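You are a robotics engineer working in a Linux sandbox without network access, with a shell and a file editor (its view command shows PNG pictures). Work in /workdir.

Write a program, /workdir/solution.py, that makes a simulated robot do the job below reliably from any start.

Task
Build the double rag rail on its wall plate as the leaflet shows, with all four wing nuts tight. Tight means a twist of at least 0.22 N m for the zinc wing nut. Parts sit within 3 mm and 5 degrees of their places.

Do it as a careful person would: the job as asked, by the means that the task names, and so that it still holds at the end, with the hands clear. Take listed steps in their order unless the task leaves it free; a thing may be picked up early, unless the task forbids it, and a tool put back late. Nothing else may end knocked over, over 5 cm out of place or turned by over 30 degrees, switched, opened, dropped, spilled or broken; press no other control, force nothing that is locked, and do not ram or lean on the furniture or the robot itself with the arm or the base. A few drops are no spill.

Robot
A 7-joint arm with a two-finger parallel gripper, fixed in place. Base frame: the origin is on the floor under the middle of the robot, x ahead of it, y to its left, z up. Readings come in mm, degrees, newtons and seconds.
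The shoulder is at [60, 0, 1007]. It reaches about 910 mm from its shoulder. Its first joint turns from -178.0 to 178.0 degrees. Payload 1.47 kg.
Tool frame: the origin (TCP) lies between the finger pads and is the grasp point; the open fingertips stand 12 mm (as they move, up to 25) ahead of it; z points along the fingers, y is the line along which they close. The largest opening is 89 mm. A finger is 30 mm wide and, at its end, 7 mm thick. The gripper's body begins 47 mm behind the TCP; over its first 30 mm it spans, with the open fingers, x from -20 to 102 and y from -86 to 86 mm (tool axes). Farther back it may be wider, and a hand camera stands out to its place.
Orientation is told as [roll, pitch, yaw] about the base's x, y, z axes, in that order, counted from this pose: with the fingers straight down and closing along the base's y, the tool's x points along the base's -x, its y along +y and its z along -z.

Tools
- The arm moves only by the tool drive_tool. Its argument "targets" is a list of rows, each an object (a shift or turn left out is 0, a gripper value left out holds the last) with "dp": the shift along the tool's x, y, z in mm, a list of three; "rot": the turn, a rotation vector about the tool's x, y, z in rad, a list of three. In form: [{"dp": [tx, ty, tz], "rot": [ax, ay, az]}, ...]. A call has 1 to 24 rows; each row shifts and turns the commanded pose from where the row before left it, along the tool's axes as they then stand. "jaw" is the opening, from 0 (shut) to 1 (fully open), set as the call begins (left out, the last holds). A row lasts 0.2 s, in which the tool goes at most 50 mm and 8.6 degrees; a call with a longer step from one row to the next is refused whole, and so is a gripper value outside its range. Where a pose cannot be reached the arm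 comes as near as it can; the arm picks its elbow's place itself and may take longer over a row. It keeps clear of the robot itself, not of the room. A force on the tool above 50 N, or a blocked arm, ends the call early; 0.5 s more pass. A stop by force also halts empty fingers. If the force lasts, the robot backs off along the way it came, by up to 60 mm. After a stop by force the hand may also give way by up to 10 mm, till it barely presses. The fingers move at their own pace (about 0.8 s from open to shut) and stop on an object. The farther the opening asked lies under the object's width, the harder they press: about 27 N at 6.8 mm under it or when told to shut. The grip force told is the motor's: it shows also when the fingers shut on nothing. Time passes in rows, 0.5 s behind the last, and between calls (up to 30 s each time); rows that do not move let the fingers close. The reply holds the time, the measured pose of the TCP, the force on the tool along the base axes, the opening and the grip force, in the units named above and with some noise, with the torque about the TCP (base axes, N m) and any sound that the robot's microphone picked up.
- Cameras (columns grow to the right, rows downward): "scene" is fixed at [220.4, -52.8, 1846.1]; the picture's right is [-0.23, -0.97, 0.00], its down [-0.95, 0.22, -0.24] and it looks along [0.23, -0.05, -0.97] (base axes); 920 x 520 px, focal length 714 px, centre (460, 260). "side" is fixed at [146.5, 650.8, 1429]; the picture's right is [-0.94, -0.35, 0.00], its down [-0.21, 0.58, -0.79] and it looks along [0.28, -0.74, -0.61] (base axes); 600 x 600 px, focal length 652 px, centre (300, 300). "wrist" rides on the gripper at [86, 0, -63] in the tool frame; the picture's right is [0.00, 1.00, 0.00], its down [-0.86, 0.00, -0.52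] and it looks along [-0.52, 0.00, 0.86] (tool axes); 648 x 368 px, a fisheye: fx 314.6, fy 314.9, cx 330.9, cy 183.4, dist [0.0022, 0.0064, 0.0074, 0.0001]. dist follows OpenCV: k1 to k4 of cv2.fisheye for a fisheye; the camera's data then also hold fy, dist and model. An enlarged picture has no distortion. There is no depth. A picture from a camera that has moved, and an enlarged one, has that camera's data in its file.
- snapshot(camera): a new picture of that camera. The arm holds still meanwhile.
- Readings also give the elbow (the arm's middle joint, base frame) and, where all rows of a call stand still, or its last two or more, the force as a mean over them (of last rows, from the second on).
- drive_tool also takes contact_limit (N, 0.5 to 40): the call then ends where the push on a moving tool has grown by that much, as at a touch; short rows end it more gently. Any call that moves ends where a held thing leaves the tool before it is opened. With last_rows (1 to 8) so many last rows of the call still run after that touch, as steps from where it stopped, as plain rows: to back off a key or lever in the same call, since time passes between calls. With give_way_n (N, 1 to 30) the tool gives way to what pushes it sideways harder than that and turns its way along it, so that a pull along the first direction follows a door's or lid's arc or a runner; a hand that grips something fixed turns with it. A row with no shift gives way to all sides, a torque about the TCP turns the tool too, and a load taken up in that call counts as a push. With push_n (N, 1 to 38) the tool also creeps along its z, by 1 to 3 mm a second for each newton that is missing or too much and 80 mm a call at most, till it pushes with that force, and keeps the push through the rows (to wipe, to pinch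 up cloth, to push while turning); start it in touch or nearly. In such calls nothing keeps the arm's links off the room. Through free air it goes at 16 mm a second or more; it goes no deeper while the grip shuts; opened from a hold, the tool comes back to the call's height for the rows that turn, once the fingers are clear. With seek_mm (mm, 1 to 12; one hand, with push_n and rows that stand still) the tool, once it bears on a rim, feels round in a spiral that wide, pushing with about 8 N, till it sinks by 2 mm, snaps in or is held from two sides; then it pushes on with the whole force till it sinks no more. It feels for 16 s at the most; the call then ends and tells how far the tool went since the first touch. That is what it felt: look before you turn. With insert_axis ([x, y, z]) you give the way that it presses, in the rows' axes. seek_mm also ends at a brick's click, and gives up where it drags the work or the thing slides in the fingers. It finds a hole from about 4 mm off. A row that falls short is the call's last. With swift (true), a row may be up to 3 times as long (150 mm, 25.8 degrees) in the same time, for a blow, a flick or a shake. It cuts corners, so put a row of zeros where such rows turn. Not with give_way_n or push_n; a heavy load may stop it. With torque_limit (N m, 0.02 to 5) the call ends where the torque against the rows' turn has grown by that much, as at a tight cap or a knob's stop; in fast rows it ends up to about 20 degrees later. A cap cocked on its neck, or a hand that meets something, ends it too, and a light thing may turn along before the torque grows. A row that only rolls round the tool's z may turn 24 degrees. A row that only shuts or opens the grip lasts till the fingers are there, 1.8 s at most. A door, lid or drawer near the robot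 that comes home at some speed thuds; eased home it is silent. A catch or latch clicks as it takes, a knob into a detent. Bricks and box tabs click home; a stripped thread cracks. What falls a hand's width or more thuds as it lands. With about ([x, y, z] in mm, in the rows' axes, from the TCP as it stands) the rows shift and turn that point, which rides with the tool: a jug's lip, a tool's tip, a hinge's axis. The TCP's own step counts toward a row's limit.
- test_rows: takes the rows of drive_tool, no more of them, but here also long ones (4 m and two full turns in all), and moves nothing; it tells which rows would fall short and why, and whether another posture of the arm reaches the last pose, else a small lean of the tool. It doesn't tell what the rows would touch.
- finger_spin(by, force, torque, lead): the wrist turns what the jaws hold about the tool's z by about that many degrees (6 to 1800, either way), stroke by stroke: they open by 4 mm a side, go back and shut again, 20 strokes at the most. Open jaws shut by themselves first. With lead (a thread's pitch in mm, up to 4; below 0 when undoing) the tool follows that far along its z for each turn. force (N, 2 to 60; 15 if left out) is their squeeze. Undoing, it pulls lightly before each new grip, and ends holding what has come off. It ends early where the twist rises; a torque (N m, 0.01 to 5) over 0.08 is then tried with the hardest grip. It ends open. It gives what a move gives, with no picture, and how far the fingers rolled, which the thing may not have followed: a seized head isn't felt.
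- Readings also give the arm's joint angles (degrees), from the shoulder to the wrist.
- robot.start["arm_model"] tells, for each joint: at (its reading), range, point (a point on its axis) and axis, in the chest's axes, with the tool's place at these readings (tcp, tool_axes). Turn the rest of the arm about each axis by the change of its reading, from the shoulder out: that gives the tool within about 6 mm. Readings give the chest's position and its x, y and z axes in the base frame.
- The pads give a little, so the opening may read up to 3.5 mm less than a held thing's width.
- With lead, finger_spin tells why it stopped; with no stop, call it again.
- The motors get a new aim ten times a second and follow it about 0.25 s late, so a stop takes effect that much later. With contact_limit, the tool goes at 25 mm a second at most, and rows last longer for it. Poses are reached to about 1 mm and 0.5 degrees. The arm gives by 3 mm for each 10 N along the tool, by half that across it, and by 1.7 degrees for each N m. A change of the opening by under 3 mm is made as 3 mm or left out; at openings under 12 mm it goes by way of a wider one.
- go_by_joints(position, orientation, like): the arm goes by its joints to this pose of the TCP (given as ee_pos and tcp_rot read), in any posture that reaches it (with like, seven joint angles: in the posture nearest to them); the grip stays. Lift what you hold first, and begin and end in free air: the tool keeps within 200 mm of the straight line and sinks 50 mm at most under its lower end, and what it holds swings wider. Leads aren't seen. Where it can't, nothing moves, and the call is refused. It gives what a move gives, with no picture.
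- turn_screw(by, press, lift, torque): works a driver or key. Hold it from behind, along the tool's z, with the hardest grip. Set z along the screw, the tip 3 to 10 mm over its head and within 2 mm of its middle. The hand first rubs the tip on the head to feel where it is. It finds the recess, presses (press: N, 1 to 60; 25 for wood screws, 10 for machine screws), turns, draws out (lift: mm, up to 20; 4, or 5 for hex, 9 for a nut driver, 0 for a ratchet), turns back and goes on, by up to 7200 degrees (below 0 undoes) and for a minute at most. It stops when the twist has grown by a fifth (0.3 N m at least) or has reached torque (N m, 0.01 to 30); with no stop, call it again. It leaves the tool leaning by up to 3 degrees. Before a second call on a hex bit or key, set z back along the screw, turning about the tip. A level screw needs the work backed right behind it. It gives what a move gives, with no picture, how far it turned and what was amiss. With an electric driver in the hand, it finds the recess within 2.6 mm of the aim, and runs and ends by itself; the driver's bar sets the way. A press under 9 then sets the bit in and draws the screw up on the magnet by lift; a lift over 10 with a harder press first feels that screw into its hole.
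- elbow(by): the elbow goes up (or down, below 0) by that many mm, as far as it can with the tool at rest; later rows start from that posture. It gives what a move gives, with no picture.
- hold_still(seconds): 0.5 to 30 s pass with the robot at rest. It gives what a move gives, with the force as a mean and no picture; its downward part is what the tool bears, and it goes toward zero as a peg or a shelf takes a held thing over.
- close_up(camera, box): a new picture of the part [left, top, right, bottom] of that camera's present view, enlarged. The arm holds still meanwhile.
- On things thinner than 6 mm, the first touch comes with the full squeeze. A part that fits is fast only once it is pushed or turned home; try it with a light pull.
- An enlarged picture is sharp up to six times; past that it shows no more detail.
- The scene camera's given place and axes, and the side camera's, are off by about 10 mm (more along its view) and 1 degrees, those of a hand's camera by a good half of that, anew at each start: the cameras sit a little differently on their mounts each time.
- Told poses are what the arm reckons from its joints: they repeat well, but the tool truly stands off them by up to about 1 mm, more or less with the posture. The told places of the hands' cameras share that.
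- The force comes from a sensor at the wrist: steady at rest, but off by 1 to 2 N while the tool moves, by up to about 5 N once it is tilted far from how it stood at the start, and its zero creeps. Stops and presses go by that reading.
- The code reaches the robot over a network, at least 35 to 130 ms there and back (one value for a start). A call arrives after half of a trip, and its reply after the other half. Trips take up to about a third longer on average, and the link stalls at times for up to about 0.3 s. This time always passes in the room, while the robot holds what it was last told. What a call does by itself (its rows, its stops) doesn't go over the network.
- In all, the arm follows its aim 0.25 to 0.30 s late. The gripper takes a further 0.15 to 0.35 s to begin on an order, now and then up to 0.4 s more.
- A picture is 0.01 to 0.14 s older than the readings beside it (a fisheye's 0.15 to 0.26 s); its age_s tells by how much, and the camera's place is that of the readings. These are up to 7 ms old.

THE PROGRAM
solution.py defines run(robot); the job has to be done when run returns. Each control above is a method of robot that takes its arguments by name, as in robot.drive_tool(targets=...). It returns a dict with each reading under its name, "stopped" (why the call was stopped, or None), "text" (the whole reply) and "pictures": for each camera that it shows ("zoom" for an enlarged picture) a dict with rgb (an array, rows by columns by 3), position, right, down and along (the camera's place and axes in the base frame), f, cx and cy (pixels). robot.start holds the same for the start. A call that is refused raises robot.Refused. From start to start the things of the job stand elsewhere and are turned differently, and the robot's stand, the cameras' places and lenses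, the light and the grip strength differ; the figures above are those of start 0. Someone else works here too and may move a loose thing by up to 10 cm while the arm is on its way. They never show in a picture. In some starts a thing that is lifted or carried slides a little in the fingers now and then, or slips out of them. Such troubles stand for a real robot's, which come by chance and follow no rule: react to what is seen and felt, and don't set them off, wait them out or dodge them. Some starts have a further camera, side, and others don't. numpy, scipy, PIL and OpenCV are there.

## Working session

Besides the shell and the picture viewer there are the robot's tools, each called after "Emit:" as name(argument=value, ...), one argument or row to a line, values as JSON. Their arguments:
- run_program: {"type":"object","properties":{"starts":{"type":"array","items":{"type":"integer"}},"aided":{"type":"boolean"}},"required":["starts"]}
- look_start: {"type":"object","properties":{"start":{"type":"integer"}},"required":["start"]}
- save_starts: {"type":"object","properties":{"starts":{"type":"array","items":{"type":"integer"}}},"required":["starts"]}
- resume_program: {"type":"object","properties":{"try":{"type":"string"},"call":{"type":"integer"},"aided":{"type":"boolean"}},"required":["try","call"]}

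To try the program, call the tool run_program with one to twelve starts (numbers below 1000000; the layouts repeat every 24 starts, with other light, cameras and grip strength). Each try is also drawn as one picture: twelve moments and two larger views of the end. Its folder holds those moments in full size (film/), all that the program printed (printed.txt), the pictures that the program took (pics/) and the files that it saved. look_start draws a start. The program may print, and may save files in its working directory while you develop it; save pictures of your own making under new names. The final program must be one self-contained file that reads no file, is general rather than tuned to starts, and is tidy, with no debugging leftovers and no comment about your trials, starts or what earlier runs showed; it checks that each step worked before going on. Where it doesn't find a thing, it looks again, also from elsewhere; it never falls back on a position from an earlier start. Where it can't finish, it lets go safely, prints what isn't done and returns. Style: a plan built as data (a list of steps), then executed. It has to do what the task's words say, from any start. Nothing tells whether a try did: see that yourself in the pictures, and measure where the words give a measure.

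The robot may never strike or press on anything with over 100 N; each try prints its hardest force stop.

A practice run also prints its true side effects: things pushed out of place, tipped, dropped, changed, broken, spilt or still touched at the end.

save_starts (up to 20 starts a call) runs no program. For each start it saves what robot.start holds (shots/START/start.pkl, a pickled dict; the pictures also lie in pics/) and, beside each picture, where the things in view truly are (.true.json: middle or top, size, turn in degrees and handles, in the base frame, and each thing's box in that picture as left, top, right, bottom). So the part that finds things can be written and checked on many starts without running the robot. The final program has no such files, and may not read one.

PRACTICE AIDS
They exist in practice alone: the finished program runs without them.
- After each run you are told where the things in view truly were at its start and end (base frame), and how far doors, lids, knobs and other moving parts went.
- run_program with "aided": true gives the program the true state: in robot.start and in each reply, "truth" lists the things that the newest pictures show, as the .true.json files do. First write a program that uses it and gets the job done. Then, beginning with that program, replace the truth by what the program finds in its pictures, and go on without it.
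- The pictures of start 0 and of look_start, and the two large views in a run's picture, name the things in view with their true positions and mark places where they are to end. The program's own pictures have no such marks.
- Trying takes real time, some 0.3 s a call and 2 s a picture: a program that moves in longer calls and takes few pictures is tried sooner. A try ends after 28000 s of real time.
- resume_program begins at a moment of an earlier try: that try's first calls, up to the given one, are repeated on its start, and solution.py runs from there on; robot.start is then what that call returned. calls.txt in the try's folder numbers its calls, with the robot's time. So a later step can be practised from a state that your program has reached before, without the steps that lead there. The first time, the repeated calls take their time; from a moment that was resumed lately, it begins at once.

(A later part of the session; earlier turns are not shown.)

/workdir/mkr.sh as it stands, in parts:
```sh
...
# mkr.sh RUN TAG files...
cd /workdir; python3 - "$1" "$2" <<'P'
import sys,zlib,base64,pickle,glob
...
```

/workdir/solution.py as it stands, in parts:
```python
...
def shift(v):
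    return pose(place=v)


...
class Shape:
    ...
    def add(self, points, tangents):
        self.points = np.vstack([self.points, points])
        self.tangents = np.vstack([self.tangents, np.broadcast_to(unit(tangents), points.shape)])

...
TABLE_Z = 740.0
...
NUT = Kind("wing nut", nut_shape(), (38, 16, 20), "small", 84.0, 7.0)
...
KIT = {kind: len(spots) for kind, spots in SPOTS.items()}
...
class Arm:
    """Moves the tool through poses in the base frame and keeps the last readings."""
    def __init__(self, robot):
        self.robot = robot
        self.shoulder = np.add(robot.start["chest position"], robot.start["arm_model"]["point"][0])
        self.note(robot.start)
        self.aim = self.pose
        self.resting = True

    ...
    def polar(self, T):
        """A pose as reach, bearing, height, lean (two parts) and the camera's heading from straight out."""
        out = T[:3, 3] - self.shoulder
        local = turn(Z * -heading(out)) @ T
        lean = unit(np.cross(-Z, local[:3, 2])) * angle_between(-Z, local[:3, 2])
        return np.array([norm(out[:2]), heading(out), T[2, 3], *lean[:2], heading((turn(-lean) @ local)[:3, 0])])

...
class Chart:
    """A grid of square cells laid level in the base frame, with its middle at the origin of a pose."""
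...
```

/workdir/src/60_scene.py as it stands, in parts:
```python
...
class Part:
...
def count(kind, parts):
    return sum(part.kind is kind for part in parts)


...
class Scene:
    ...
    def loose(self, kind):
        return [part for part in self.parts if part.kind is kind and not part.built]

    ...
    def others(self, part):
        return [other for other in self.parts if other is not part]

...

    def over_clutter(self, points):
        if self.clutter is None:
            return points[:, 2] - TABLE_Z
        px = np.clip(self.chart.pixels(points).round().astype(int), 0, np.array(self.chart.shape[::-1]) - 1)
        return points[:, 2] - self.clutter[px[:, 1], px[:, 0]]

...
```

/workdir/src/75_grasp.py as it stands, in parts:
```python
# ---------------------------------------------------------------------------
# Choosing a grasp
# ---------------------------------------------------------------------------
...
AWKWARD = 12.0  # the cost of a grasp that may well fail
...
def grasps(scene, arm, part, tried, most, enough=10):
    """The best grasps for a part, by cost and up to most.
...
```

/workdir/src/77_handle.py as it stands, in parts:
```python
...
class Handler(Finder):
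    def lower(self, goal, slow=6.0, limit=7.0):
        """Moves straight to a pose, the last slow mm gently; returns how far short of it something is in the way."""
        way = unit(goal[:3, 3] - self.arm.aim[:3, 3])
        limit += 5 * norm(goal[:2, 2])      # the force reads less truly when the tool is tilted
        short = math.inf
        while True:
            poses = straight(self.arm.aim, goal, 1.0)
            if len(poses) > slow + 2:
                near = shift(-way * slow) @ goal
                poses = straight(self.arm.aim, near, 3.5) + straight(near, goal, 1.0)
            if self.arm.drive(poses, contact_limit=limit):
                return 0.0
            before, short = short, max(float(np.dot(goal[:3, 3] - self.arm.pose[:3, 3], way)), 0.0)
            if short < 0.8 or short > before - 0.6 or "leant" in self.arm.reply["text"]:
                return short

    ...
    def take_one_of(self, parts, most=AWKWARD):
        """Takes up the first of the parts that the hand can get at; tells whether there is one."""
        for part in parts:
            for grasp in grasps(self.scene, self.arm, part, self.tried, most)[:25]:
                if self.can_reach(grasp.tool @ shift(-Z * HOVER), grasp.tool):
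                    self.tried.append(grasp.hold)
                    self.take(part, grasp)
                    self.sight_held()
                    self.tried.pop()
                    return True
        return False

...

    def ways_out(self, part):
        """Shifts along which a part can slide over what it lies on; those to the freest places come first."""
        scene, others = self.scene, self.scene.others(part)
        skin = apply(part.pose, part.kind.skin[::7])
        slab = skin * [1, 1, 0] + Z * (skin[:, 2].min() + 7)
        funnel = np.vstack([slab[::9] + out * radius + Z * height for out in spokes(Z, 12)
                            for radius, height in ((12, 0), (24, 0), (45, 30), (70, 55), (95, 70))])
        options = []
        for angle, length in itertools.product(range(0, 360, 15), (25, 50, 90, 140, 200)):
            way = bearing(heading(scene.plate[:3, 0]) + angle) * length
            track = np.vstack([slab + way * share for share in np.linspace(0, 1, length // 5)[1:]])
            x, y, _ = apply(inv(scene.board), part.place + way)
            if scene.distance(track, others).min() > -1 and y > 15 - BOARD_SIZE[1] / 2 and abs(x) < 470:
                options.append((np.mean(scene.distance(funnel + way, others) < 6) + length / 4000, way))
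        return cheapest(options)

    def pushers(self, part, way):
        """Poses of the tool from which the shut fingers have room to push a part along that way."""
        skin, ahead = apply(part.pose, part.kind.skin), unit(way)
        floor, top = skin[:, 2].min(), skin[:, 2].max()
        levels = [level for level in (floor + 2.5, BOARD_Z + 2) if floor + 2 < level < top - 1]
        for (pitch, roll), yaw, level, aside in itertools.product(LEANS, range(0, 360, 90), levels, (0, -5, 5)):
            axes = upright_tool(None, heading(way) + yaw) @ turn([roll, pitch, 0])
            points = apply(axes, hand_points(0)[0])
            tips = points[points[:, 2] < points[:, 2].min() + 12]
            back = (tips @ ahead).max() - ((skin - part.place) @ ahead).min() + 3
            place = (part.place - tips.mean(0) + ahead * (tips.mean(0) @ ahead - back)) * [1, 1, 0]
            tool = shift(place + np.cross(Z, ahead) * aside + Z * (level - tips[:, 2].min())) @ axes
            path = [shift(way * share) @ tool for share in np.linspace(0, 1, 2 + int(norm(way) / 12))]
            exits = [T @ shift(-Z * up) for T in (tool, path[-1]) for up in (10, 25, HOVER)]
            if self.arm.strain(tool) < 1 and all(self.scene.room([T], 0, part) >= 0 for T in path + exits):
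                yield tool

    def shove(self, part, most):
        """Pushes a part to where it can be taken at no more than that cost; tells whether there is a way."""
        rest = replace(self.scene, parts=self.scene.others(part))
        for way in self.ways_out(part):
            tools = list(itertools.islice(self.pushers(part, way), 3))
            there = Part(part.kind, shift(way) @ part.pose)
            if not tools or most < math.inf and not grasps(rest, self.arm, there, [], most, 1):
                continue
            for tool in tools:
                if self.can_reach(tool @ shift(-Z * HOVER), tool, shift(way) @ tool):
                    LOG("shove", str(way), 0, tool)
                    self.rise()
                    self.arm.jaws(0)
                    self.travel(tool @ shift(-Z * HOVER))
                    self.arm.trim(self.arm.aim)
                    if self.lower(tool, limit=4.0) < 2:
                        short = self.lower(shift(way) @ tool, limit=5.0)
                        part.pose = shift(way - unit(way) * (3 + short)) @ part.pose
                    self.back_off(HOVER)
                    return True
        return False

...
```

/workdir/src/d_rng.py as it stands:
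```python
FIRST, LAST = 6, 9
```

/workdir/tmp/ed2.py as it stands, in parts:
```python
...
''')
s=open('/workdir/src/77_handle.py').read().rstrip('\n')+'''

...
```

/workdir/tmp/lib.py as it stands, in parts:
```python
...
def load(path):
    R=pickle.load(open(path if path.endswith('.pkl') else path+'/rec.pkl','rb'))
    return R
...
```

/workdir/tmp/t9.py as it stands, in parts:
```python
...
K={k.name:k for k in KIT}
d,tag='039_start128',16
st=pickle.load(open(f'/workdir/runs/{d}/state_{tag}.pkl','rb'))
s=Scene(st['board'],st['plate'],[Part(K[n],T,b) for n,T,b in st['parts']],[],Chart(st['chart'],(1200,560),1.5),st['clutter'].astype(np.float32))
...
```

```bash
cd /workdir && cp -r src src_bak6 && cat tmp/ed.py && cat mkr.sh && cat src/d_res.py src/d_full.py && python3 - <<'E'
import re
def sub(f,a,b):
    s=open(f).read(); assert s.count(a)==1,(f,a,s.count(a)); open(f,'w').write(s.replace(a,b))
sub('src/60_scene.py','''    def over_clutter(self, points):''','''    def closely(self):
        """The scene with little margin round the things behind the board, for when there is no other way."""
        return replace(self, clutter=TABLE_Z + np.maximum(0.7 * (self.clutter - TABLE_Z) - 10, 0))

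    def over_clutter(self, points):''')
f='src/77_handle.py'
sub(f,'''        for part in parts:
            for grasp in grasps(self.scene, self.arm, part, self.tried, most)[:25]:''','''        scene = self.scene if most < math.inf else self.scene.closely()
        for part in parts:
            for grasp in grasps(scene, self.arm, part, self.tried, most)[:25]:''')
s=open(f).read()
a=s.index('    def ways_out(self, part):'); b=s.index('    def shove(self, part, most):')
block=s[a:b]; s=s[:a]+s[b:]
block=''.join(l[4:] if l.startswith('    ') else l for l in block.splitlines(True))
block=block.replace('def ways_out(self, part):','def ways_out(scene, part):').replace('scene, others = self.scene, self.scene.others(part)','others = scene.others(part)')
block=block.replace('\ndef pushers(self, part, way):','\n\ndef pushers(scene, arm, part, way):').replace('self.arm','arm').replace('self.scene','scene')
s=s.replace('''        rest = replace(self.scene, parts=self.scene.others(part))
        for way in self.ways_out(part):
            tools = list(itertools.islice(self.pushers(part, way), 3))''','''        scene = self.scene if most < math.inf else self.scene.closely()
        rest = replace(scene, parts=scene.others(part))
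        for way in ways_out(scene, part):
            tools = list(itertools.islice(pushers(scene, self.arm, part, way), 3))''')
open(f,'w').write(s)
g=open('src/75_grasp.py').read().rstrip('\n')+'\n\n\n'+block.rstrip('\n')+'\n\n\n'
g=g.replace('# Choosing a grasp','# Choosing a grasp or a push')
open('src/75_grasp.py','w').write(g)
E
tail -45 src/75_grasp.py; ./mkd.sh d_full.py; cat > tmp/t10.py <<'E'
import sys,pickle,types,time; sys.path.insert(0,'/workdir')
from solution import *
np.set_printoptions(precision=1,suppress=True,linewidth=200)
K={k.name:k for k in KIT}
d,tag='039_start128',16
st=pickle.load(open(f'/workdir/runs/{d}/state_{tag}.pkl','rb'))
s0=Scene(st['board'],st['plate'],[Part(K[n],T,b) for n,T,b in st['parts']],[],Chart(st['chart'],(1200,560),1.5),st['clutter'].astype(np.float32))
s=s0.closely()
arm=Arm.__new__(Arm); arm.shoulder=np.add(st['start']['chest position'],st['start']['arm_model']['point'][0])
nut=s.loose(NUT)[0]
t=time.time(); G=grasps(s,arm,nut,[],math.inf); print(len(G),[(round(g.cost,1),g.bite,arm.polar(g.tool).round()) for g in G[:3]],round(time.time()-t,1))
for way in ways_out(s,nut)[:8]:
    P=list(itertools.islice(pushers(s,arm,nut,way),1))
    there=Part(NUT,shift(way)@nut.pose)
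    print(way,[arm.polar(T).round() for T in P],[round(g.cost,1) for g in grasps(replace(s0,parts=s.others(nut)),arm,there,[],AWKWARD,1)[:1]])
E
timeout 400 python3 -u tmp/t10.py
```

```text
def sub(f,a,b):
    s=open('/workdir/src/'+f).read(); assert s.count(a)==1,(f,a,s.count(a)); open('/workdir/src/'+f,'w').write(s.replace(a,b))
def between(f,a,b,new):
    """replace from the start of a up to (not including) b"""
    s=open('/workdir/src/'+f).read(); i=s.index(a); j=s.index(b,i) if b else len(s); open('/workdir/src/'+f,'w').write(s[:i]+new+s[j:])
#!/bin/bash
# mkr.sh RUN TAG files...
cd /workdir; python3 - "$1" "$2" <<'P'
import sys,zlib,base64,pickle,glob
d=glob.glob(f'runs/{sys.argv[1]}*')[0]
b=open(f'{d}/state_{sys.argv[2]}.pkl','rb').read(); print(d,'call',pickle.loads(b)['calls'])
open('src/dev_state.py','w').write('import zlib\nSTATE = pickle.loads(zlib.decompress(base64.b64decode(%r)))\n'%base64.b64encode(zlib.compress(b)).decode())
P
shift; shift; ./mkd.sh dev_state.py "$@"
def run(robot):
    B = RESTORE(Fitter, Counted(robot), STATE)
    try:
        for step in PLAN[FIRST:LAST]:
            if not carry_out(B, *step): break
        B.stand_clear()
    except Exception:
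        SAY(traceback.format_exc()); print(traceback.format_exc()[-400:])
_run, _carry = run, carry_out
def carry_out(fitter, name, action, *arguments):
    ok = _carry(fitter, name, action, *arguments)
    i = [s[0] for s in PLAN].index(name)
    SAY('#####', i, name, ok, 't', DEV['t'], 'cpu', round(time.process_time()))
    if ok: CHECKPOINT(fitter, str(i))
    return ok
def run(robot):
    try:
        _run(Counted(robot))
    except Exception:
        SAY(traceback.format_exc()); print(traceback.format_exc()[-400:])
                ways = ways_down(part.kind, inv(grasp.tool) @ part.pose, grasp.width)
                cost += min((extra for extra, _ in ways), default=AWKWARD)
            if part.kind is NUT and tried:
                astray = [shift(way) @ grasp.tool for way in 3 * spokes(Z, 6)]
                cost += 2.5 * len(tried) * (scene.room(astray, grasp.opening, part) < -0.3)
            grasp.cost += cost
            found.append(grasp)
    return cheapest((grasp.cost, grasp) for grasp in found if grasp.cost < most)


def ways_out(scene, part):
    """Shifts along which a part can slide over what it lies on; those to the freest places come first."""
    others = scene.others(part)
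    skin = apply(part.pose, part.kind.skin[::7])
    slab = skin * [1, 1, 0] + Z * (skin[:, 2].min() + 7)
    funnel = np.vstack([slab[::9] + out * radius + Z * height for out in spokes(Z, 12)
                        for radius, height in ((12, 0), (24, 0), (45, 30), (70, 55), (95, 70))])
    options = []
    for angle, length in itertools.product(range(0, 360, 15), (25, 50, 90, 140, 200)):
        way = bearing(heading(scene.plate[:3, 0]) + angle) * length
        track = np.vstack([slab + way * share for share in np.linspace(0, 1, length // 5)[1:]])
        x, y, _ = apply(inv(scene.board), part.place + way)
        if scene.distance(track, others).min() > -1 and y > 15 - BOARD_SIZE[1] / 2 and abs(x) < 470:
            options.append((np.mean(scene.distance(funnel + way, others) < 6) + length / 4000, way))
    return cheapest(options)


def pushers(scene, arm, part, way):
    """Poses of the tool from which the shut fingers have room to push a part along that way."""
    skin, ahead = apply(part.pose, part.kind.skin), unit(way)
    floor, top = skin[:, 2].min(), skin[:, 2].max()
    levels = [level for level in (floor + 2.5, BOARD_Z + 2) if floor + 2 < level < top - 1]
    for (pitch, roll), yaw, level, aside in itertools.product(LEANS, range(0, 360, 90), levels, (0, -5, 5)):
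        axes = upright_tool(None, heading(way) + yaw) @ turn([roll, pitch, 0])
        points = apply(axes, hand_points(0)[0])
        tips = points[points[:, 2] < points[:, 2].min() + 12]
        back = (tips @ ahead).max() - ((skin - part.place) @ ahead).min() + 3
        place = (part.place - tips.mean(0) + ahead * (tips.mean(0) @ ahead - back)) * [1, 1, 0]
        tool = shift(place + np.cross(Z, ahead) * aside + Z * (level - tips[:, 2].min())) @ axes
        path = [shift(way * share) @ tool for share in np.linspace(0, 1, 2 + int(norm(way) / 12))]
        exits = [T @ shift(-Z * up) for T in (tool, path[-1]) for up in (10, 25, HOVER)]
        if arm.strain(tool) < 1 and all(scene.room([T], 0, part) >= 0 for T in path + exits):
            yield tool


0 [] 18.3
[   0.1 -140.     0. ] [array([590., -14., 766.,  -0.,   0., -76.])] [np.float64(10.9)]
[   0.2 -200.     0. ] [array([590., -14., 766.,  -0.,   0., -76.])] [np.float64(11.3)]
[  0.1 -90.    0. ] [array([590., -14., 766.,  -0.,   0., -76.])] [np.float64(11.3)]
[-12.9 -48.3   0. ] [array([600., -14., 778.,  12.,  -0.,  89.])] []
[-23.2 -87.    0. ] [array([600., -14., 778.,  12.,  -0.,  89.])] [np.float64(12.0)]
[-12.5 -21.7   0. ] [] []
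[-12.5  21.6   0. ] [] []
[-13.   48.3   0. ] [array([618., -20., 778., -10.,  -7., -55.])] []
```

```bash
cd /workdir && echo "FIRST, LAST = 17, 22" > src/d_rng.py; ./mkr.sh 039_start128 16 d_full.py d_rng.py d_res.py
```

```text
runs/039_start128 call 1341
```

Emit:
resume_program(
  try="039_start128",
  call=1341,
)

```text
start 128: the program ran to its end; ended at 2780 s after 427 calls; force stops 0; side effects: none; picture: runs/040_start128/film.png
truly, at the start (base frame, mm): wall plate middle [510.0, -70.0, 791.0], turned -90.0 degrees; spacer block middle [539.0, 158.0, 759.0], turned 90.0 degrees; lower saddle middle [515.0, 202.0, 756.0], turned -90.0 degrees; upper clamp middle [613.0, 251.0, 747.0], turned -5.0 degrees; steel strap middle [378.0, 265.0, 760.0], turned -90.0 degrees; rail bar middle [398.0, -70.0, 760.0], turned -90.0 degrees; spacer block middle [515.0, -463.0, 756.0], turned -111.0 degrees; lower saddle middle [317.0, -334.0, 756.0], turned 87.0 degrees; upper clamp middle [337.0, -262.0, 756.0], turned 89.0 degrees; steel strap middle [378.0, -405.0, 760.0], turned -90.0 degrees; rail bar middle [340.0, -70.0, 760.0], turned -90.0 degrees; zinc wing nut middle [392.0, 324.0, 748.0], turned -168.0 degrees; zinc wing nut middle [286.0, 133.0, 748.0], turned 111.0 degrees; zinc wing nut middle [607.0, -12.0, 748.0], turned 111.0 degrees; zinc wing nut middle [524.0, -364.0, 757.0], turned -156.0 degrees
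truly, at the end (base frame, mm): wall plate middle [509.0, -70.0, 791.0], turned -91.0 degrees; spacer block middle [511.0, 41.0, 780.0], turned 90.0 degrees; lower saddle middle [508.0, -180.0, 797.0], turned -91.0 degrees; upper clamp middle [508.0, -180.0, 812.0], turned -91.0 degrees; steel strap middle [508.0, -180.0, 822.0], turned -91.0 degrees; rail bar middle [529.0, -71.0, 805.0], turned -91.0 degrees; spacer block middle [509.0, -180.0, 780.0], turned -91.0 degrees; lower saddle middle [511.0, 40.0, 797.0], turned 89.0 degrees; upper clamp middle [511.0, 39.0, 812.0], turned 90.0 degrees; steel strap middle [511.0, 39.0, 822.0], turned -90.0 degrees; rail bar middle [489.0, -69.0, 805.0], turned -91.0 degrees; zinc wing nut middle [553.0, 39.0, 834.0], turned 22.0 degrees; zinc wing nut middle [465.0, -180.0, 834.0], turned 171.0 degrees; zinc wing nut middle [551.0, -181.0, 834.0], turned 154.0 degrees; zinc wing nut middle [467.0, 40.0, 834.0], turned -171.0 degrees; rag rail leaflet middle [748.0, -67.0, 873.0], turned -89.0 degrees
Could not screw on the far right wing nut: the wing nut slipped out of the fingers.
```

```bash
cd /workdir && grep -v "stroke" runs/040_start128/log.txt | cut -c1-200 | head -60; head -3 runs/040_start128/calls.txt | cut -c1-300
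```

```text
  1 c1342 t0 shove [   0.1 -140.     0. ] 0.00 [ 632.5 -143.9  766. ] [ 127.3 -127.2   -0. ]
  2 c1363 t2112 examine wing nut 0.53 [ 643.9 -309.9  748. ] [-90.9  -3.6 -23.7]
  3 c1364 t2112 shove [-17.7 -17.7   0. ] 0.00 [ 664.9 -295.9  779.2] [-144.4  -59.9  -52.6]
  4 c1382 t2168 examine wing nut 0.57 [ 630.6 -317.5  748. ] [-91.7   5.9 -31.5]
  5 c1383 t2168 grasp open 42 width 37 bite 2.5 polar [650. -29. 769.   1.  -8. -85.] 0.00 [ 4.5  0.  21. ] [ 74.9 -65.  -75.3]
  6 c1387 t2195 hover wing nut 0.57 [ 630.5 -317.3  748. ] [-92.2   5.5 -31.7] moved [-0.1  0.2  0. ] [-0.6 -0.2  0.1]
  7 c1391 t2203 shut width 38.0 force 27.6 [-0.3, -0.3, 3.7] 0.00 [ 4.1  0.1 19.7] [ 74.6 -64.4 -76.4]
   call 1393 drive_tool {} t: 2207.1 | ee_pos: [629.0, -311.9, 883.2] | tcp_rot: [-8.3, -0.4, 66.2] | contact_force: [0.3, -0.5, 0.6] | ft_torque: [0.15, 0.07, 0.01] | gripper_width: 0.0 | grip_force:
  8 c1394 t2208 !!! screw on the far right wing nut: the wing nut slipped out of the fingers 0.00 [0. 0. 0.] [0. 0. 0.]
  9 c1417 t2235 plate  0.75 [509.6 -69.2 749.5] [  0.1  -0.1 -90. ] moved [ 0.6  0.1 -0. ] [-0.  -0.  -0.1]
 10 c1425 t2246 examine wing nut 0.56 [ 698.6 -337.   748. ] [ 89.1  12.7 -13.3]
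 11 c1426 t2246 shove [-35.4 -35.3   0. ] 0.00 [ 710.  -318.5  777.2] [-132.9  -55.   -69.2]
 12 c1446 t2289 examine wing nut 0.57 [ 676.  -362.2  746.6] [121.4   1.4   0.7]
 13 c1447 t2289 shove [-21.6  12.5   0. ] 0.00 [ 702.5 -383.3  769.4] [170.  -45.6  17.9]
 14 c1463 t2326 examine wing nut 0.53 [ 667.4 -354.8  746.6] [121.    3.7   2. ]
 15 c1464 t2326 grasp open 45 width 37 bite 4.75 polar [708. -31. 767.  -8.  -6. -56.] 0.00 [-11.4  -0.   18.7] [-38.3  38.2 -84. ]
 16 c1468 t2342 hover wing nut 0.56 [ 667.1 -354.7  746.7] [121.9   2.9   2.5] moved [-0.3  0.1  0.1] [ 0.9 -0.6 -0.4]
 17 c1472 t2351 shut width 38.0 force 27.6 [0.9, 0.4, 3.5] 0.00 [-12.1   0.6  17.8] [-37.3  37.6 -83.3]
 18 c1476 t2356 held wing nut 0.51 [-11.2   0.1  17.8] [-40.2  40.3 -86.7] moved [ 0.8 -0.4  0.1] [-1.8  3.2 -3.6]
 19 c1477 t2356 berth [574. -34. 775.  -4.  -1. -92.] 0.00 [ 542.2 -313.2  756.2] [120.9 -35.8 -18.6]
   call 1483 drive_tool {'contact_limit': np.float64(3.3568306994969226)} t: 2366.7 | ee_pos: [536.4, -321.4, 775.5] | tcp_rot: [-1.4, 4.0, 54.2] | contact_force: [0.1, -0.9, 0.5] | ft_torque: [0.21, 
   call 1484 drive_tool {'contact_limit': np.float64(3.3568306994969226)} t: 2368.0 | ee_pos: [536.3, -321.3, 775.5] | tcp_rot: [-1.4, 4.0, 54.2] | contact_force: [0.1, -0.9, 0.8] | ft_torque: [0.2, 0
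 20 c1484 t2368 short  0.75 [ 542.4 -313.4  756.9] [120.8 -35.6 -18.8]
 21 c1494 t2378 examine wing nut 0.56 [ 543.  -313.3  755.6] [117.  -35.4 -20.2]
 22 c1495 t2378 grasp open 49 width 37 bite 5.5 polar [576. -34. 774.   0.  -0. -90.] 0.00 [-8.9 -0.  18.6] [-46.   45.8 -81.3]
 23 c1499 t2394 hover wing nut 0.51 [ 543.3 -312.9  755.6] [118.1 -35.5 -19.8] moved [0.3 0.4 0. ] [ 0.9 -0.6  0.2]
 24 c1503 t2402 shut width 38.0 force 27.7 [-1.5, 0.5, 4.2] 0.00 [-9.1  0.5 18. ] [-45.3  45.2 -81.8]
 25 c1507 t2407 held wing nut 0.56 [-8. -0. 17.] [-47.4  47.4 -80.8] moved [ 1.1 -0.5 -1. ] [0.1 2.9 0.1]
 26 c1508 t2407 berth [550. -36. 777. -25.  -0. -90.] 0.00 [ 505.  -323.3  758.4] [ 90.6 -29.4 -27.4]
   call 1512 drive_tool {'contact_limit': np.float64(5.123738254233892)} t: 2415.4 | ee_pos: [505.0, -323.3, 777.3] | tcp_rot: [-0.2, 25.0, 53.6] | contact_force: [0.3, -0.6, 1.2] | ft_torque: [0.22, 
   call 1513 drive_tool {'contact_limit': np.float64(5.123738254233892)} t: 2417.0 | ee_pos: [504.9, -323.1, 777.2] | tcp_rot: [0.0, 25.0, 53.7] | contact_force: [-0.2, -0.3, 1.4] | ft_torque: [0.2, 0
 27 c1513 t2417 short  -0.06 [ 504.9 -323.1  758.4] [ 90.7 -29.6 -27.7]
 28 c1523 t2427 examine wing nut 0.55 [ 503.1 -321.6  757. ] [ 80.8 -40.5 -14.2]
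 29 c1524 t2427 grasp open 45 width 37 bite 3.25 polar [548. -37. 774.   0.  -0. -89.] 0.00 [-9.5  0.  17.3] [-56.1  76.7 -56.2]
 30 c1528 t2450 hover wing nut 0.64 [ 503.2 -321.7  757. ] [ 80.3 -39.9 -14.4] moved [ 0.  -0.1  0. ] [-0.4  0.7  0.2]
 31 c1534 t2460 shut width 37.2 force 27.6 [-0.5, -0.3, 3.0] 0.00 [-9.9  0.1 16.6] [-56.5  77.6 -56.2]
 32 c1538 t2465 held wing nut 0.64 [-10.1  -0.1  16.5] [-56.2  77.5 -56.2] moved [-0.2 -0.2 -0.1] [ 0.2 -0.3 -0. ]
 33 c1539 t2465 berth [447. -40. 777.  63. -17.  75.] 0.00 [ 409.7 -283.2  761. ] [ 18.7  25.2 139.8]
   call 1543 drive_tool {'contact_limit': np.float64(7.546917764836085)} t: 2476.8 | ee_pos: [400.6, -288.6, 774.5] | tcp_rot: [-2.0, 65.4, -147.4] | contact_force: [-0.4, 0.3, 0.7] | ft_torque: [0.02
 34 c1543 t2477 short  -2.54 [ 409.3 -282.2  758.4] [ 19.2  24.9 139.8]
 35 c1553 t2489 examine wing nut 0.20 [ 400.4 -294.1  767. ] [-138.3   -2.1  -65.4]
 36 c1561 t2501 examine wing nut 0.45 [ 387.8 -296.5  758.8] [  -1.4   -1.3 -147.1]
 37 c1562 t2501 grasp open 28 width 16 bite 7.0 polar [442. -42. 776.  -1.  -0.  75.] 0.00 [-0.  -0.  17.5] [  -0. -180.    0.]
 38 c1566 t2519 hover wing nut 0.61 [ 388.3 -296.3  758.8] [  -1.1   -0.4 -146.8] moved [0.4 0.2 0.1] [0.8 0.  0.3]
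 39 c1570 t2527 shut width 16.0 force 27.8 [-0.3, -0.9, 0.6] 0.00 [ 0.1 -0.3 17.2] [  -0.4 -179.6   -1.1]
 40 c1574 t2532 held wing nut 0.63 [ 0.3  0.  16.8] [  -0.3 -179.4   -1.2] moved [ 0.2  0.3 -0.4] [0.1 0.2 0.1]
 41 c1577 t2535 held wing nut 0.58 [ 0.2  0.  16.9] [  -0.4 -179.5   -1.2] moved [-0.2 -0.   0.2] [-0.  -0.1 -0.1]
 42 c1578 t2535 plate  0.70 [509.2 -69.6 749.3] [  0.   -0.1 -90. ] moved [-0.3 -0.4 -0.2] [-0.  0.  0.]
   call 1582 drive_tool {'contact_limit': np.float64(4.085643196904613)} t: 2540.7 | ee_pos: [552.2, -179.8, 858.5] | tcp_rot: [0.7, -0.4, -140.1] | contact_force: [-0.1, -1.0, 0.9] | ft_torque: [0.26
   call 1583 drive_tool {'contact_limit': np.float64(4.085643196904613)} t: 2542.1 | ee_pos: [552.1, -179.7, 858.4] | tcp_rot: [1.0, -0.4, -140.0] | contact_force: [0.2, -1.1, 0.9] | ft_torque: [0.3, 
 43 c1583 t2542 touch -140 40 7.99 [0.  0.4 8. ] [0.1 0.1 0.1]
   call 1585 drive_tool {'contact_limit': np.float64(3.102134938690076)} t: 2548.3 | ee_pos: [551.2, -180.9, 857.7] | tcp_rot: [1.2, -0.3, 40.1] | contact_force: [-3.0, -0.8, -0.8] | ft_torque: [0.17,
   call 1586 drive_tool {'contact_limit': np.float64(3.102134938690076)} t: 2549.4 | ee_pos: [551.5, -180.8, 857.8] | tcp_rot: [1.1, -0.4, 40.1] | contact_force: [-2.2, -1.3, -1.0] | ft_torque: [0.15,
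 44 c1586 t2549 pull 15.6 1.00 [1.3 0.3 7.4] [   0.3   -0.7 -179.8]
 45 c1592 t2555 plate  0.84 [508.9 -70.3 749.4] [ -0.   -0.1 -90.3] moved [-0.4 -0.7  0. ] [-0.   0.1 -0.2]
 46 c1593 t2555 nut  0.65 [0.  0.  7.5] [  0.1   0.  118.8]
   call 1645 drive_tool {'torque_limit': 0.12} t: 2659.6 | ee_pos: [551.2, -180.6, 852.6] | tcp_rot: [-0.2, 0.0, 178.6] | contact_force: [-0.8, 0.1, 0.1] | ft_torque: [0.1, -0.05, -0.09] | gripper_wid
 70 c1666 t2680 plate  0.76 [508.5 -70.3 749.5] [ -0.   -0.  -90.3] moved [-0.4 -0.   0.1] [ 0.  0. -0.]
 71 c1667 t2680 nut  0.64 [-0.  -0.1  0.5] [-0.  -0.1 67.1]
##### 17 screw on the far right wing nut True t 2680.0 cpu 188
1 0.1 s test_rows
2 5.1 s drive_tool
3 6.1 s hold_still
```

View /workdir/runs/040_start128/film.png

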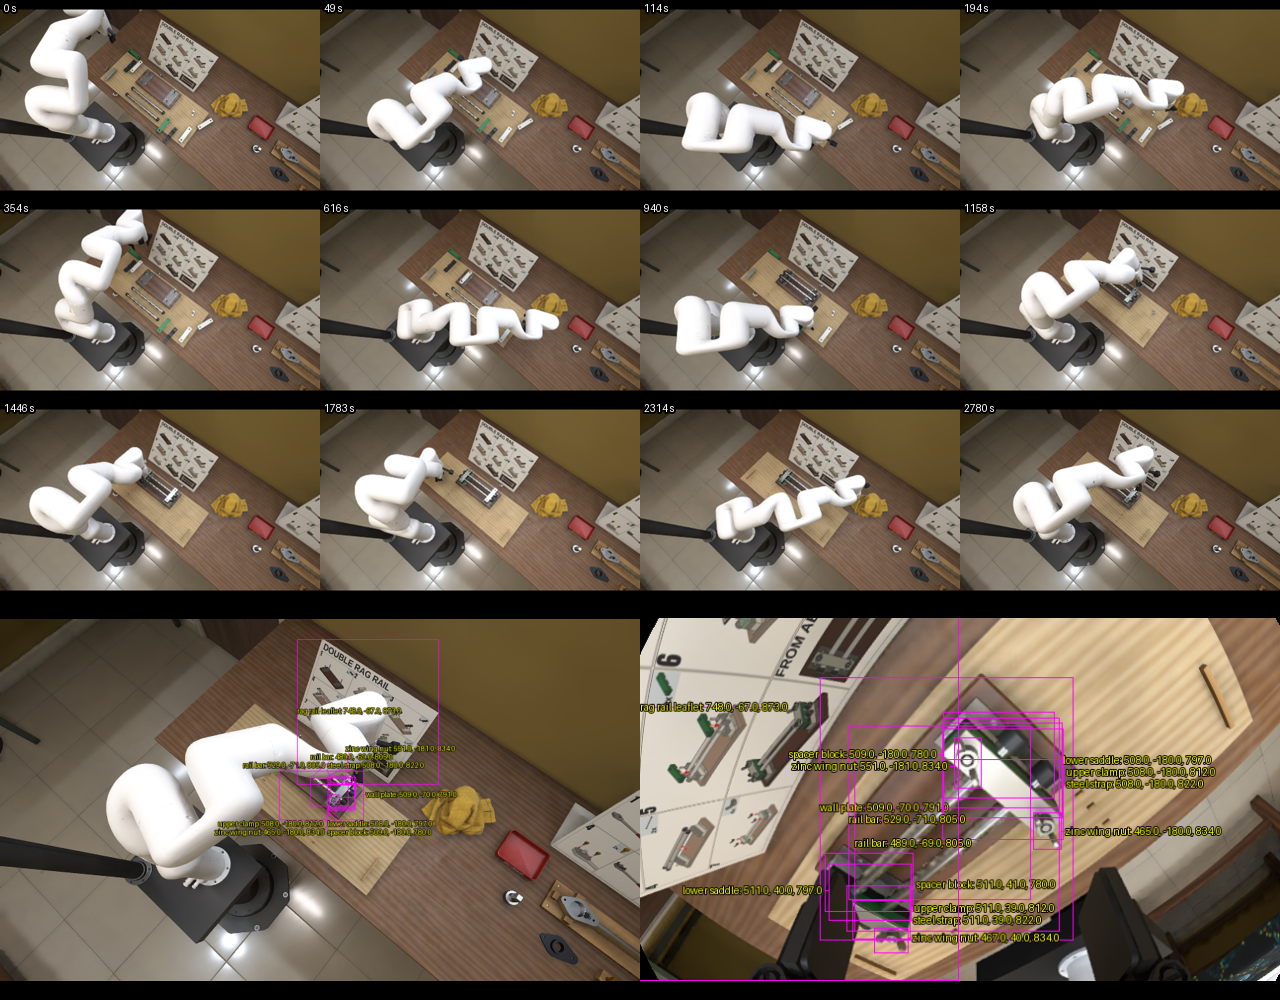

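```bash
cd /workdir && cat mkf.sh && ./mkf.sh && wc -l solution.py && grep -n -i -E "LOG|DEV|open\(|pickle|trial|start [0-9]|debug|truth" solution.py; sed -n 1,330p solution.py
```

```text
#!/bin/bash
cd /workdir/src; cat [1-8][0-9]_*.py | grep -v '^ *LOG(' > ../solution.py; cd ..; python3 tmp/lint.py solution.py
lines 2189 False
2189 solution.py
812:    """Colours as green over red, blue over green, and brightness, all in logarithms."""
813:    red, green, blue = np.moveaxis(np.log(rgb + 3.0), -1, 0)
884:        sheen = cv2.morphologyEx(cv2.blur(tint * free, (5, 5)), cv2.MORPH_OPEN, disc(41))
887:        steps = cv2.morphologyEx(hue[..., 2].astype(np.float32), cv2.MORPH_GRADIENT, disc(3))
895:        return cv2.dilate(cv2.morphologyEx(filled, cv2.MORPH_OPEN, disc(36)), disc(11)) & filled
"""Builds the double rag rail on its wall plate and tightens its four wing nuts.

All seeing is done with the camera on the hand: a map of the table shows where things lie, and the
edges of their known shapes, fitted to close views, give their poses. PLAN, at the end, lists the
steps in the leaflet's order. Each step checks its own result; after a setback the hand is freed,
the table is looked at anew and the step is tried again.
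"""

import contextlib
import functools
import itertools
import math
from dataclasses import dataclass, field, replace

import cv2
import numpy as np
from scipy.optimize import least_squares
from scipy.spatial.transform import Rotation

# ---------------------------------------------------------------------------
# Vectors and poses (mm and degrees; a pose is a 4x4 matrix)
# ---------------------------------------------------------------------------

X, Y, Z = np.eye(3)
inv = np.linalg.inv
norm = np.linalg.norm


def unit(v):
    return v / np.maximum(norm(v, axis=-1, keepdims=True), 1e-12)


def wrap(angle):
    return (angle + 180.0) % 360.0 - 180.0


def heading(v):
    return math.degrees(math.atan2(v[1], v[0]))


def angle_between(a, b):
    return math.degrees(math.atan2(norm(np.cross(a, b)), np.dot(a, b)))


def pose(axes=None, place=None):
    T = np.eye(4)
    if axes is not None:
        T[:3, :3] = axes
    if place is not None:
        T[:3, 3] = place
    return T


def shift(v):
    return pose(place=v)


def turn(rotation_vector, about=None):
    """Rotation by a vector in degrees, round the origin or round a point."""
    T = pose(Rotation.from_rotvec(rotation_vector, degrees=True).as_matrix())
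    return T if about is None else shift(about) @ T @ shift(-np.asarray(about))


def rotation_of(T):
    return Rotation.from_matrix(T[:3, :3]).as_rotvec(degrees=True)


def frame(place, z, x):
    """Pose with that z axis and an x axis as near to x as can be."""
    z = unit(np.asarray(z, float))
    y = unit(np.cross(z, x))
    return pose(np.column_stack([np.cross(y, z), y, z]), place)


def apply(T, points):
    return np.asarray(points, float) @ T[:3, :3].T + T[:3, 3]


def bearing(angle):
    return turn(Z * angle)[:3, 0]


# ---------------------------------------------------------------------------
# Shapes: what a part's edges look like, and what it hides
# ---------------------------------------------------------------------------

def spokes(axis, count):
    t = np.arange(count) * 2 * math.pi / count
    u, v = frame(None, axis, X + Y + Z)[:3, :2].T
    return np.outer(np.cos(t), u) + np.outer(np.sin(t), v)


class Solid:
    """A convex body."""

    def __init__(self, corners, normals):
        self.corners, self.normals, self.offsets = corners, normals, (corners @ normals.T).max(0)


class Shape:
    """Samples along sharp edges, round rods (whose outline depends on the view) and convex solids."""

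    def __init__(self, step):
        self.step = step
        self.points, self.tangents = np.zeros((0, 3)), np.zeros((0, 3))
        self.rods, self.solids = [], []

    def add(self, points, tangents):
        self.points = np.vstack([self.points, points])
        self.tangents = np.vstack([self.tangents, np.broadcast_to(unit(tangents), points.shape)])

    def spread(self, a, b):
        n = max(1, round(norm(b - a) / self.step))
        return a + np.outer((np.arange(n) + 0.5) / n, b - a)

    def line(self, a, b):
        self.add(self.spread(a, b), b - a)

    def loop(self, outline):
        for i, corner in enumerate(outline):
            self.line(outline[i - 1], corner)

    def ring(self, centre, axis, radius):
        out = spokes(axis, max(16, round(3 * math.pi * radius / self.step)))
        self.add(centre + radius * out, np.cross(axis, out))

    def solid(self, outline, extent):
        """A convex outline drawn out along a vector."""
        sides = unit(np.cross(np.roll(outline, -1, 0) - outline, extent))
        sides *= np.sign(np.sum(sides * (outline - outline.mean(0)), 1))[:, None]
        normals = np.vstack([sides, unit(extent), -unit(extent)])
        self.solids.append(Solid(np.vstack([outline, outline + extent]), normals))

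    def prism(self, outline, extent, creases=None):
        """The edges of an outline drawn out along a vector; creases lists its sharp corners."""
        self.loop(outline)
        self.loop(outline + extent)
        for corner in outline if creases is None else outline[list(creases)]:
            self.line(corner, corner + extent)

    def box(self, low, high, edges=True):
        (x0, y0, z0), (x1, y1, z1) = low, high
        outline = np.array([[x0, y0, z0], [x1, y0, z0], [x1, y1, z0], [x0, y1, z0]], float)
        self.solid(outline, Z * (z1 - z0))
        if edges:
            self.prism(outline, Z * (z1 - z0))

    def rod(self, a, b, radius):
        self.rods.append((self.spread(a, b), unit(b - a), radius))
        self.solid(a + radius * spokes(b - a, 16), b - a)

    def edges_from(self, eye):
        """The edge samples and their tangents, as seen from a point in the shape's frame."""
        points, tangents = [self.points], [self.tangents]
        for spine, axis, radius in self.rods:
            across = eye - spine[0] - axis * np.dot(eye - spine[0], axis)
            k = min(radius / max(norm(across), 1e-6), 1.0)
            for side in (-1, 1):
                points.append(spine + radius * (k * unit(across)
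                                                + side * math.sqrt(1 - k * k) * np.cross(axis, unit(across))))
                tangents.append(np.broadcast_to(axis, spine.shape))
        return np.vstack(points), np.vstack(tangents)

    def skin(self):
        """Points on the sides of the solids."""
        def between(a, b):
            return np.linspace(a, b, 2 + int(np.max(norm(b - a, axis=-1)) / 2.5))

        sides = (between(*np.split(solid.corners, 2)) for solid in self.solids)
        return np.vstack([between(side, np.roll(side, 1, axis=1))[:-1].reshape(-1, 3) for side in sides])

    def solids_at(self, T):
        return [Solid(apply(T, solid.corners), solid.normals @ T[:3, :3].T) for solid in self.solids]


def hidden(points, solids, eye):
    """Which of the points lie in one of the solids, or behind it as seen from the eye."""
    result = np.zeros(len(points), bool)
    for solid in solids:
        rate = (eye - points) @ solid.normals.T
        at = (solid.offsets - 0.15 - points @ solid.normals.T) / np.where(np.abs(rate) < 1e-9, 1e-9, rate)
        result |= np.where(rate < 0, at, 0).max(1, initial=0) < np.where(rate >= 0, at, 1).min(1, initial=1)
    return result


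def corners(size):
    return np.array(list(itertools.product((-0.5, 0.5), repeat=3))) * size


def box_distance(points, T, size):
    """How far each point is from a box; below 0 within it."""
    out = np.abs((points - T[:3, 3]) @ T[:3, :3]) - np.divide(size, 2)
    return norm(np.maximum(out, 0), axis=1) + np.minimum(out.max(1), 0)


def box_points(low, high, step):
    """Points on the faces of a box."""
    axes = [np.linspace(a, b, 1 + math.ceil(abs(b - a) / step)) for a, b in zip(low, high)]
    grid = np.stack(np.meshgrid(*axes), -1).reshape(-1, 3)
    return grid[np.any(np.isclose(grid, low) | np.isclose(grid, high), axis=1)]


# ---------------------------------------------------------------------------
# The kit. A part's frame has its origin in the middle, x along it and z up as it is built in.
# ---------------------------------------------------------------------------

TABLE_Z = 740.0
BOARD_SIZE = np.array([750.0, 290.0, 9.0])
BOARD_Z = TABLE_Z + BOARD_SIZE[2]
BOARD_RESTS = ([((x, y, 2.5), (11, 5, 5)) for x in (-137, 137) for y in (-121, -99, -63, -41)]
               + [((x, -72.5, 4.5), (8, 90, 9)) for x in (-335, 335)])
PLATE_SIZE = np.array([310.0, 135.0, 18.0])
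STUD_X, STUD_Y, STUD_TOP = 110.0, 43.0, 85.0
FOOT_TOP = 20.0
GROOVE_Y = 20.0
THREAD_PITCH = 1.25


def board_shape():
    """The board; its origin lies in the middle of its top."""
    shape = Shape(8.0)
    low, high = BOARD_SIZE * [-0.5, -0.5, -1], BOARD_SIZE * [0.5, 0.5, 0]
    shape.box(low, high, edges=False)
    top = corners(BOARD_SIZE * [1, 1, 0])
    for a, b in ((0, 4), (2, 6), (0, 2), (2, 0), (4, 6), (6, 4)):    # the short ends count twice
        shape.line(top[a], top[b])
    return shape


def plate_shape():
    """The wall plate; its origin lies in the middle of its underside."""
    shape = Shape(3.0)
    shape.box(PLATE_SIZE * [-0.5, -0.5, 0], PLATE_SIZE * [0.5, 0.5, 1], edges=False)
    for x in (-STUD_X, STUD_X):
        shape.loop(corners((55, 115, 0))[[0, 2, 6, 4]] + [x, 0, FOOT_TOP])
        for side in (-1, 1):
            for rivet in (-21, 21):
                shape.ring(np.array([x + rivet, 30 * side, FOOT_TOP + 0.2]), Z, 3.5)
            stud = np.array([x, STUD_Y * side, 0])
            shape.rod(stud + Z * FOOT_TOP, stud + Z * (STUD_TOP - 1), 3.85)
            shape.ring(stud + Z * STUD_TOP, Z, 3.0)
    return shape


def block_shape(width, height, grooves=0):
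    """A block with two holes; grooves is 1 for grooves on top, -1 for grooves beneath."""
    shape = Shape(2.5)
    w, h = width / 2, height / 2
    if grooves:
        t = np.radians(np.linspace(3.4, 176.6, 9))
        outline = [[-56, -w, h], [-56, -w, -h], [56, -w, -h], [56, -w, h]]
        outline += [[x + 8.5 * math.cos(a), -w, 8 - 8.5 * math.sin(a)] for x in (GROOVE_Y, -GROOVE_Y) for a in t]
        shape.prism(np.array(outline) * [1, 1, grooves], Y * width, (0, 1, 2, 3, 4, 12, 13, 21))
        for x0, x1, top in ((-56, 56, -0.5), (-56, -28.5, h), (-11.5, 11.5, h), (28.5, 56, h)):
            shape.box((x0, -w, -h * grooves), (x1, w, top * grooves), edges=False)
    else:
        shape.box((-56, -w, -h), (56, w, h))
    for x, z in itertools.product((-STUD_Y, STUD_Y), (-h, h)):
        shape.ring(np.array([x, 0, z]), Z, 4.9)
    return shape


def bar_shape(ends=(-X, X)):
    """A bar is known by its black caps: the tube mirrors what is round it and shows no outline."""
    shape = Shape(1.5)
    shape.solid(X * -128.5 + 8.0 * spokes(X, 24), X * 257)
    for end in ends:
        shape.rod(end * 128.5, end * 143, 11.0)
        for at, radius in ((128.5, 11), (143, 11), (146, 8)):
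            shape.ring(end * at, X, radius)
    return shape


def nut_shape():
    shape = Shape(1.3)
    shape.rod(Z * -9.55, Z * -0.45, 8.0)
    for z, radius in itertools.product((-9.55, -0.45), (4.2, 7.95)):
        shape.ring(Z * z, Z, radius)
    wing = np.array([[x, -2.0, z] for x, z in ((7.4, -7.4), (13.8, -4.8), (18.6, 3.3), (18.4, 5.6), (17.2, 8.2),
                                               (15.9, 9.3), (11.7, 8.7), (10.6, 7.4), (7.3, 0.6))])
    for side in (-1, 1):
        shape.prism(wing * [side, 1, 1], Y * 4, creases=(1,))
        shape.solid(wing * [side, 1, 1], Y * 4)
    return shape


@dataclass(eq=False)
class Kind:
    name: str
    shape: Shape
    size: tuple
    colour: str
    level: float            # height of its middle over the plate's underside, once built in
    bite: float             # how far the fingertips should reach down the faces that they hold
    two_sided: bool = False  # may be built in either face up

    def skin(self):
        """Points on its surface."""
        return self.shape.skin()


BOARD = board_shape()
PLATE = plate_shape()
CAP = bar_shape([X])
CAP_X = 137.0
SPACER = Kind("spacer block", block_shape(26, 20), (112, 26, 20), "pale", 30.0, 13.0, True)
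SADDLE = Kind("lower saddle", block_shape(26, 15, 1), (112, 26, 15), "black", 47.5, 11.5)
BAR = Kind("rail bar", bar_shape(), (292, 22, 22), "capped", 55.0, 9.0, True)
CLAMP = Kind("upper clamp", block_shape(26, 15, -1), (112, 26, 15), "green", 62.5, 7.0)
STRAP = Kind("steel strap", block_shape(25.5, 4), (112, 26, 4), "pale", 72.0, 7.0, True)
NUT = Kind("wing nut", nut_shape(), (38, 16, 20), "small", 84.0, 7.0)

FEET = {"left": (-STUD_X, 0), "right": (STUD_X, 0)}
GROOVES = {"far": (0, GROOVE_Y), "near": (0, -GROOVE_Y)}
STUDS = {f"{row} {side}": (x, y) for side, (x, _) in FEET.items() for row, y in (("near", -STUD_Y), ("far", STUD_Y))}
SPOTS = {CLAMP: FEET, BAR: GROOVES, SADDLE: FEET, SPACER: FEET, STRAP: FEET, NUT: STUDS}    # where on the plate
KIT = {kind: len(spots) for kind, spots in SPOTS.items()}


# ---------------------------------------------------------------------------
# Pictures, and fitting shapes to their edges
# ---------------------------------------------------------------------------

FINE = (3.0, 2.0, 1.4, 0.9, 0.6)    # how far (mm) a fit looks for edges, round by round


def camera_pose(picture):
    axes = np.column_stack([picture["right"], picture["down"], picture["along"]])
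    return pose(Rotation.from_matrix(axes).as_matrix(), picture["position"])
```

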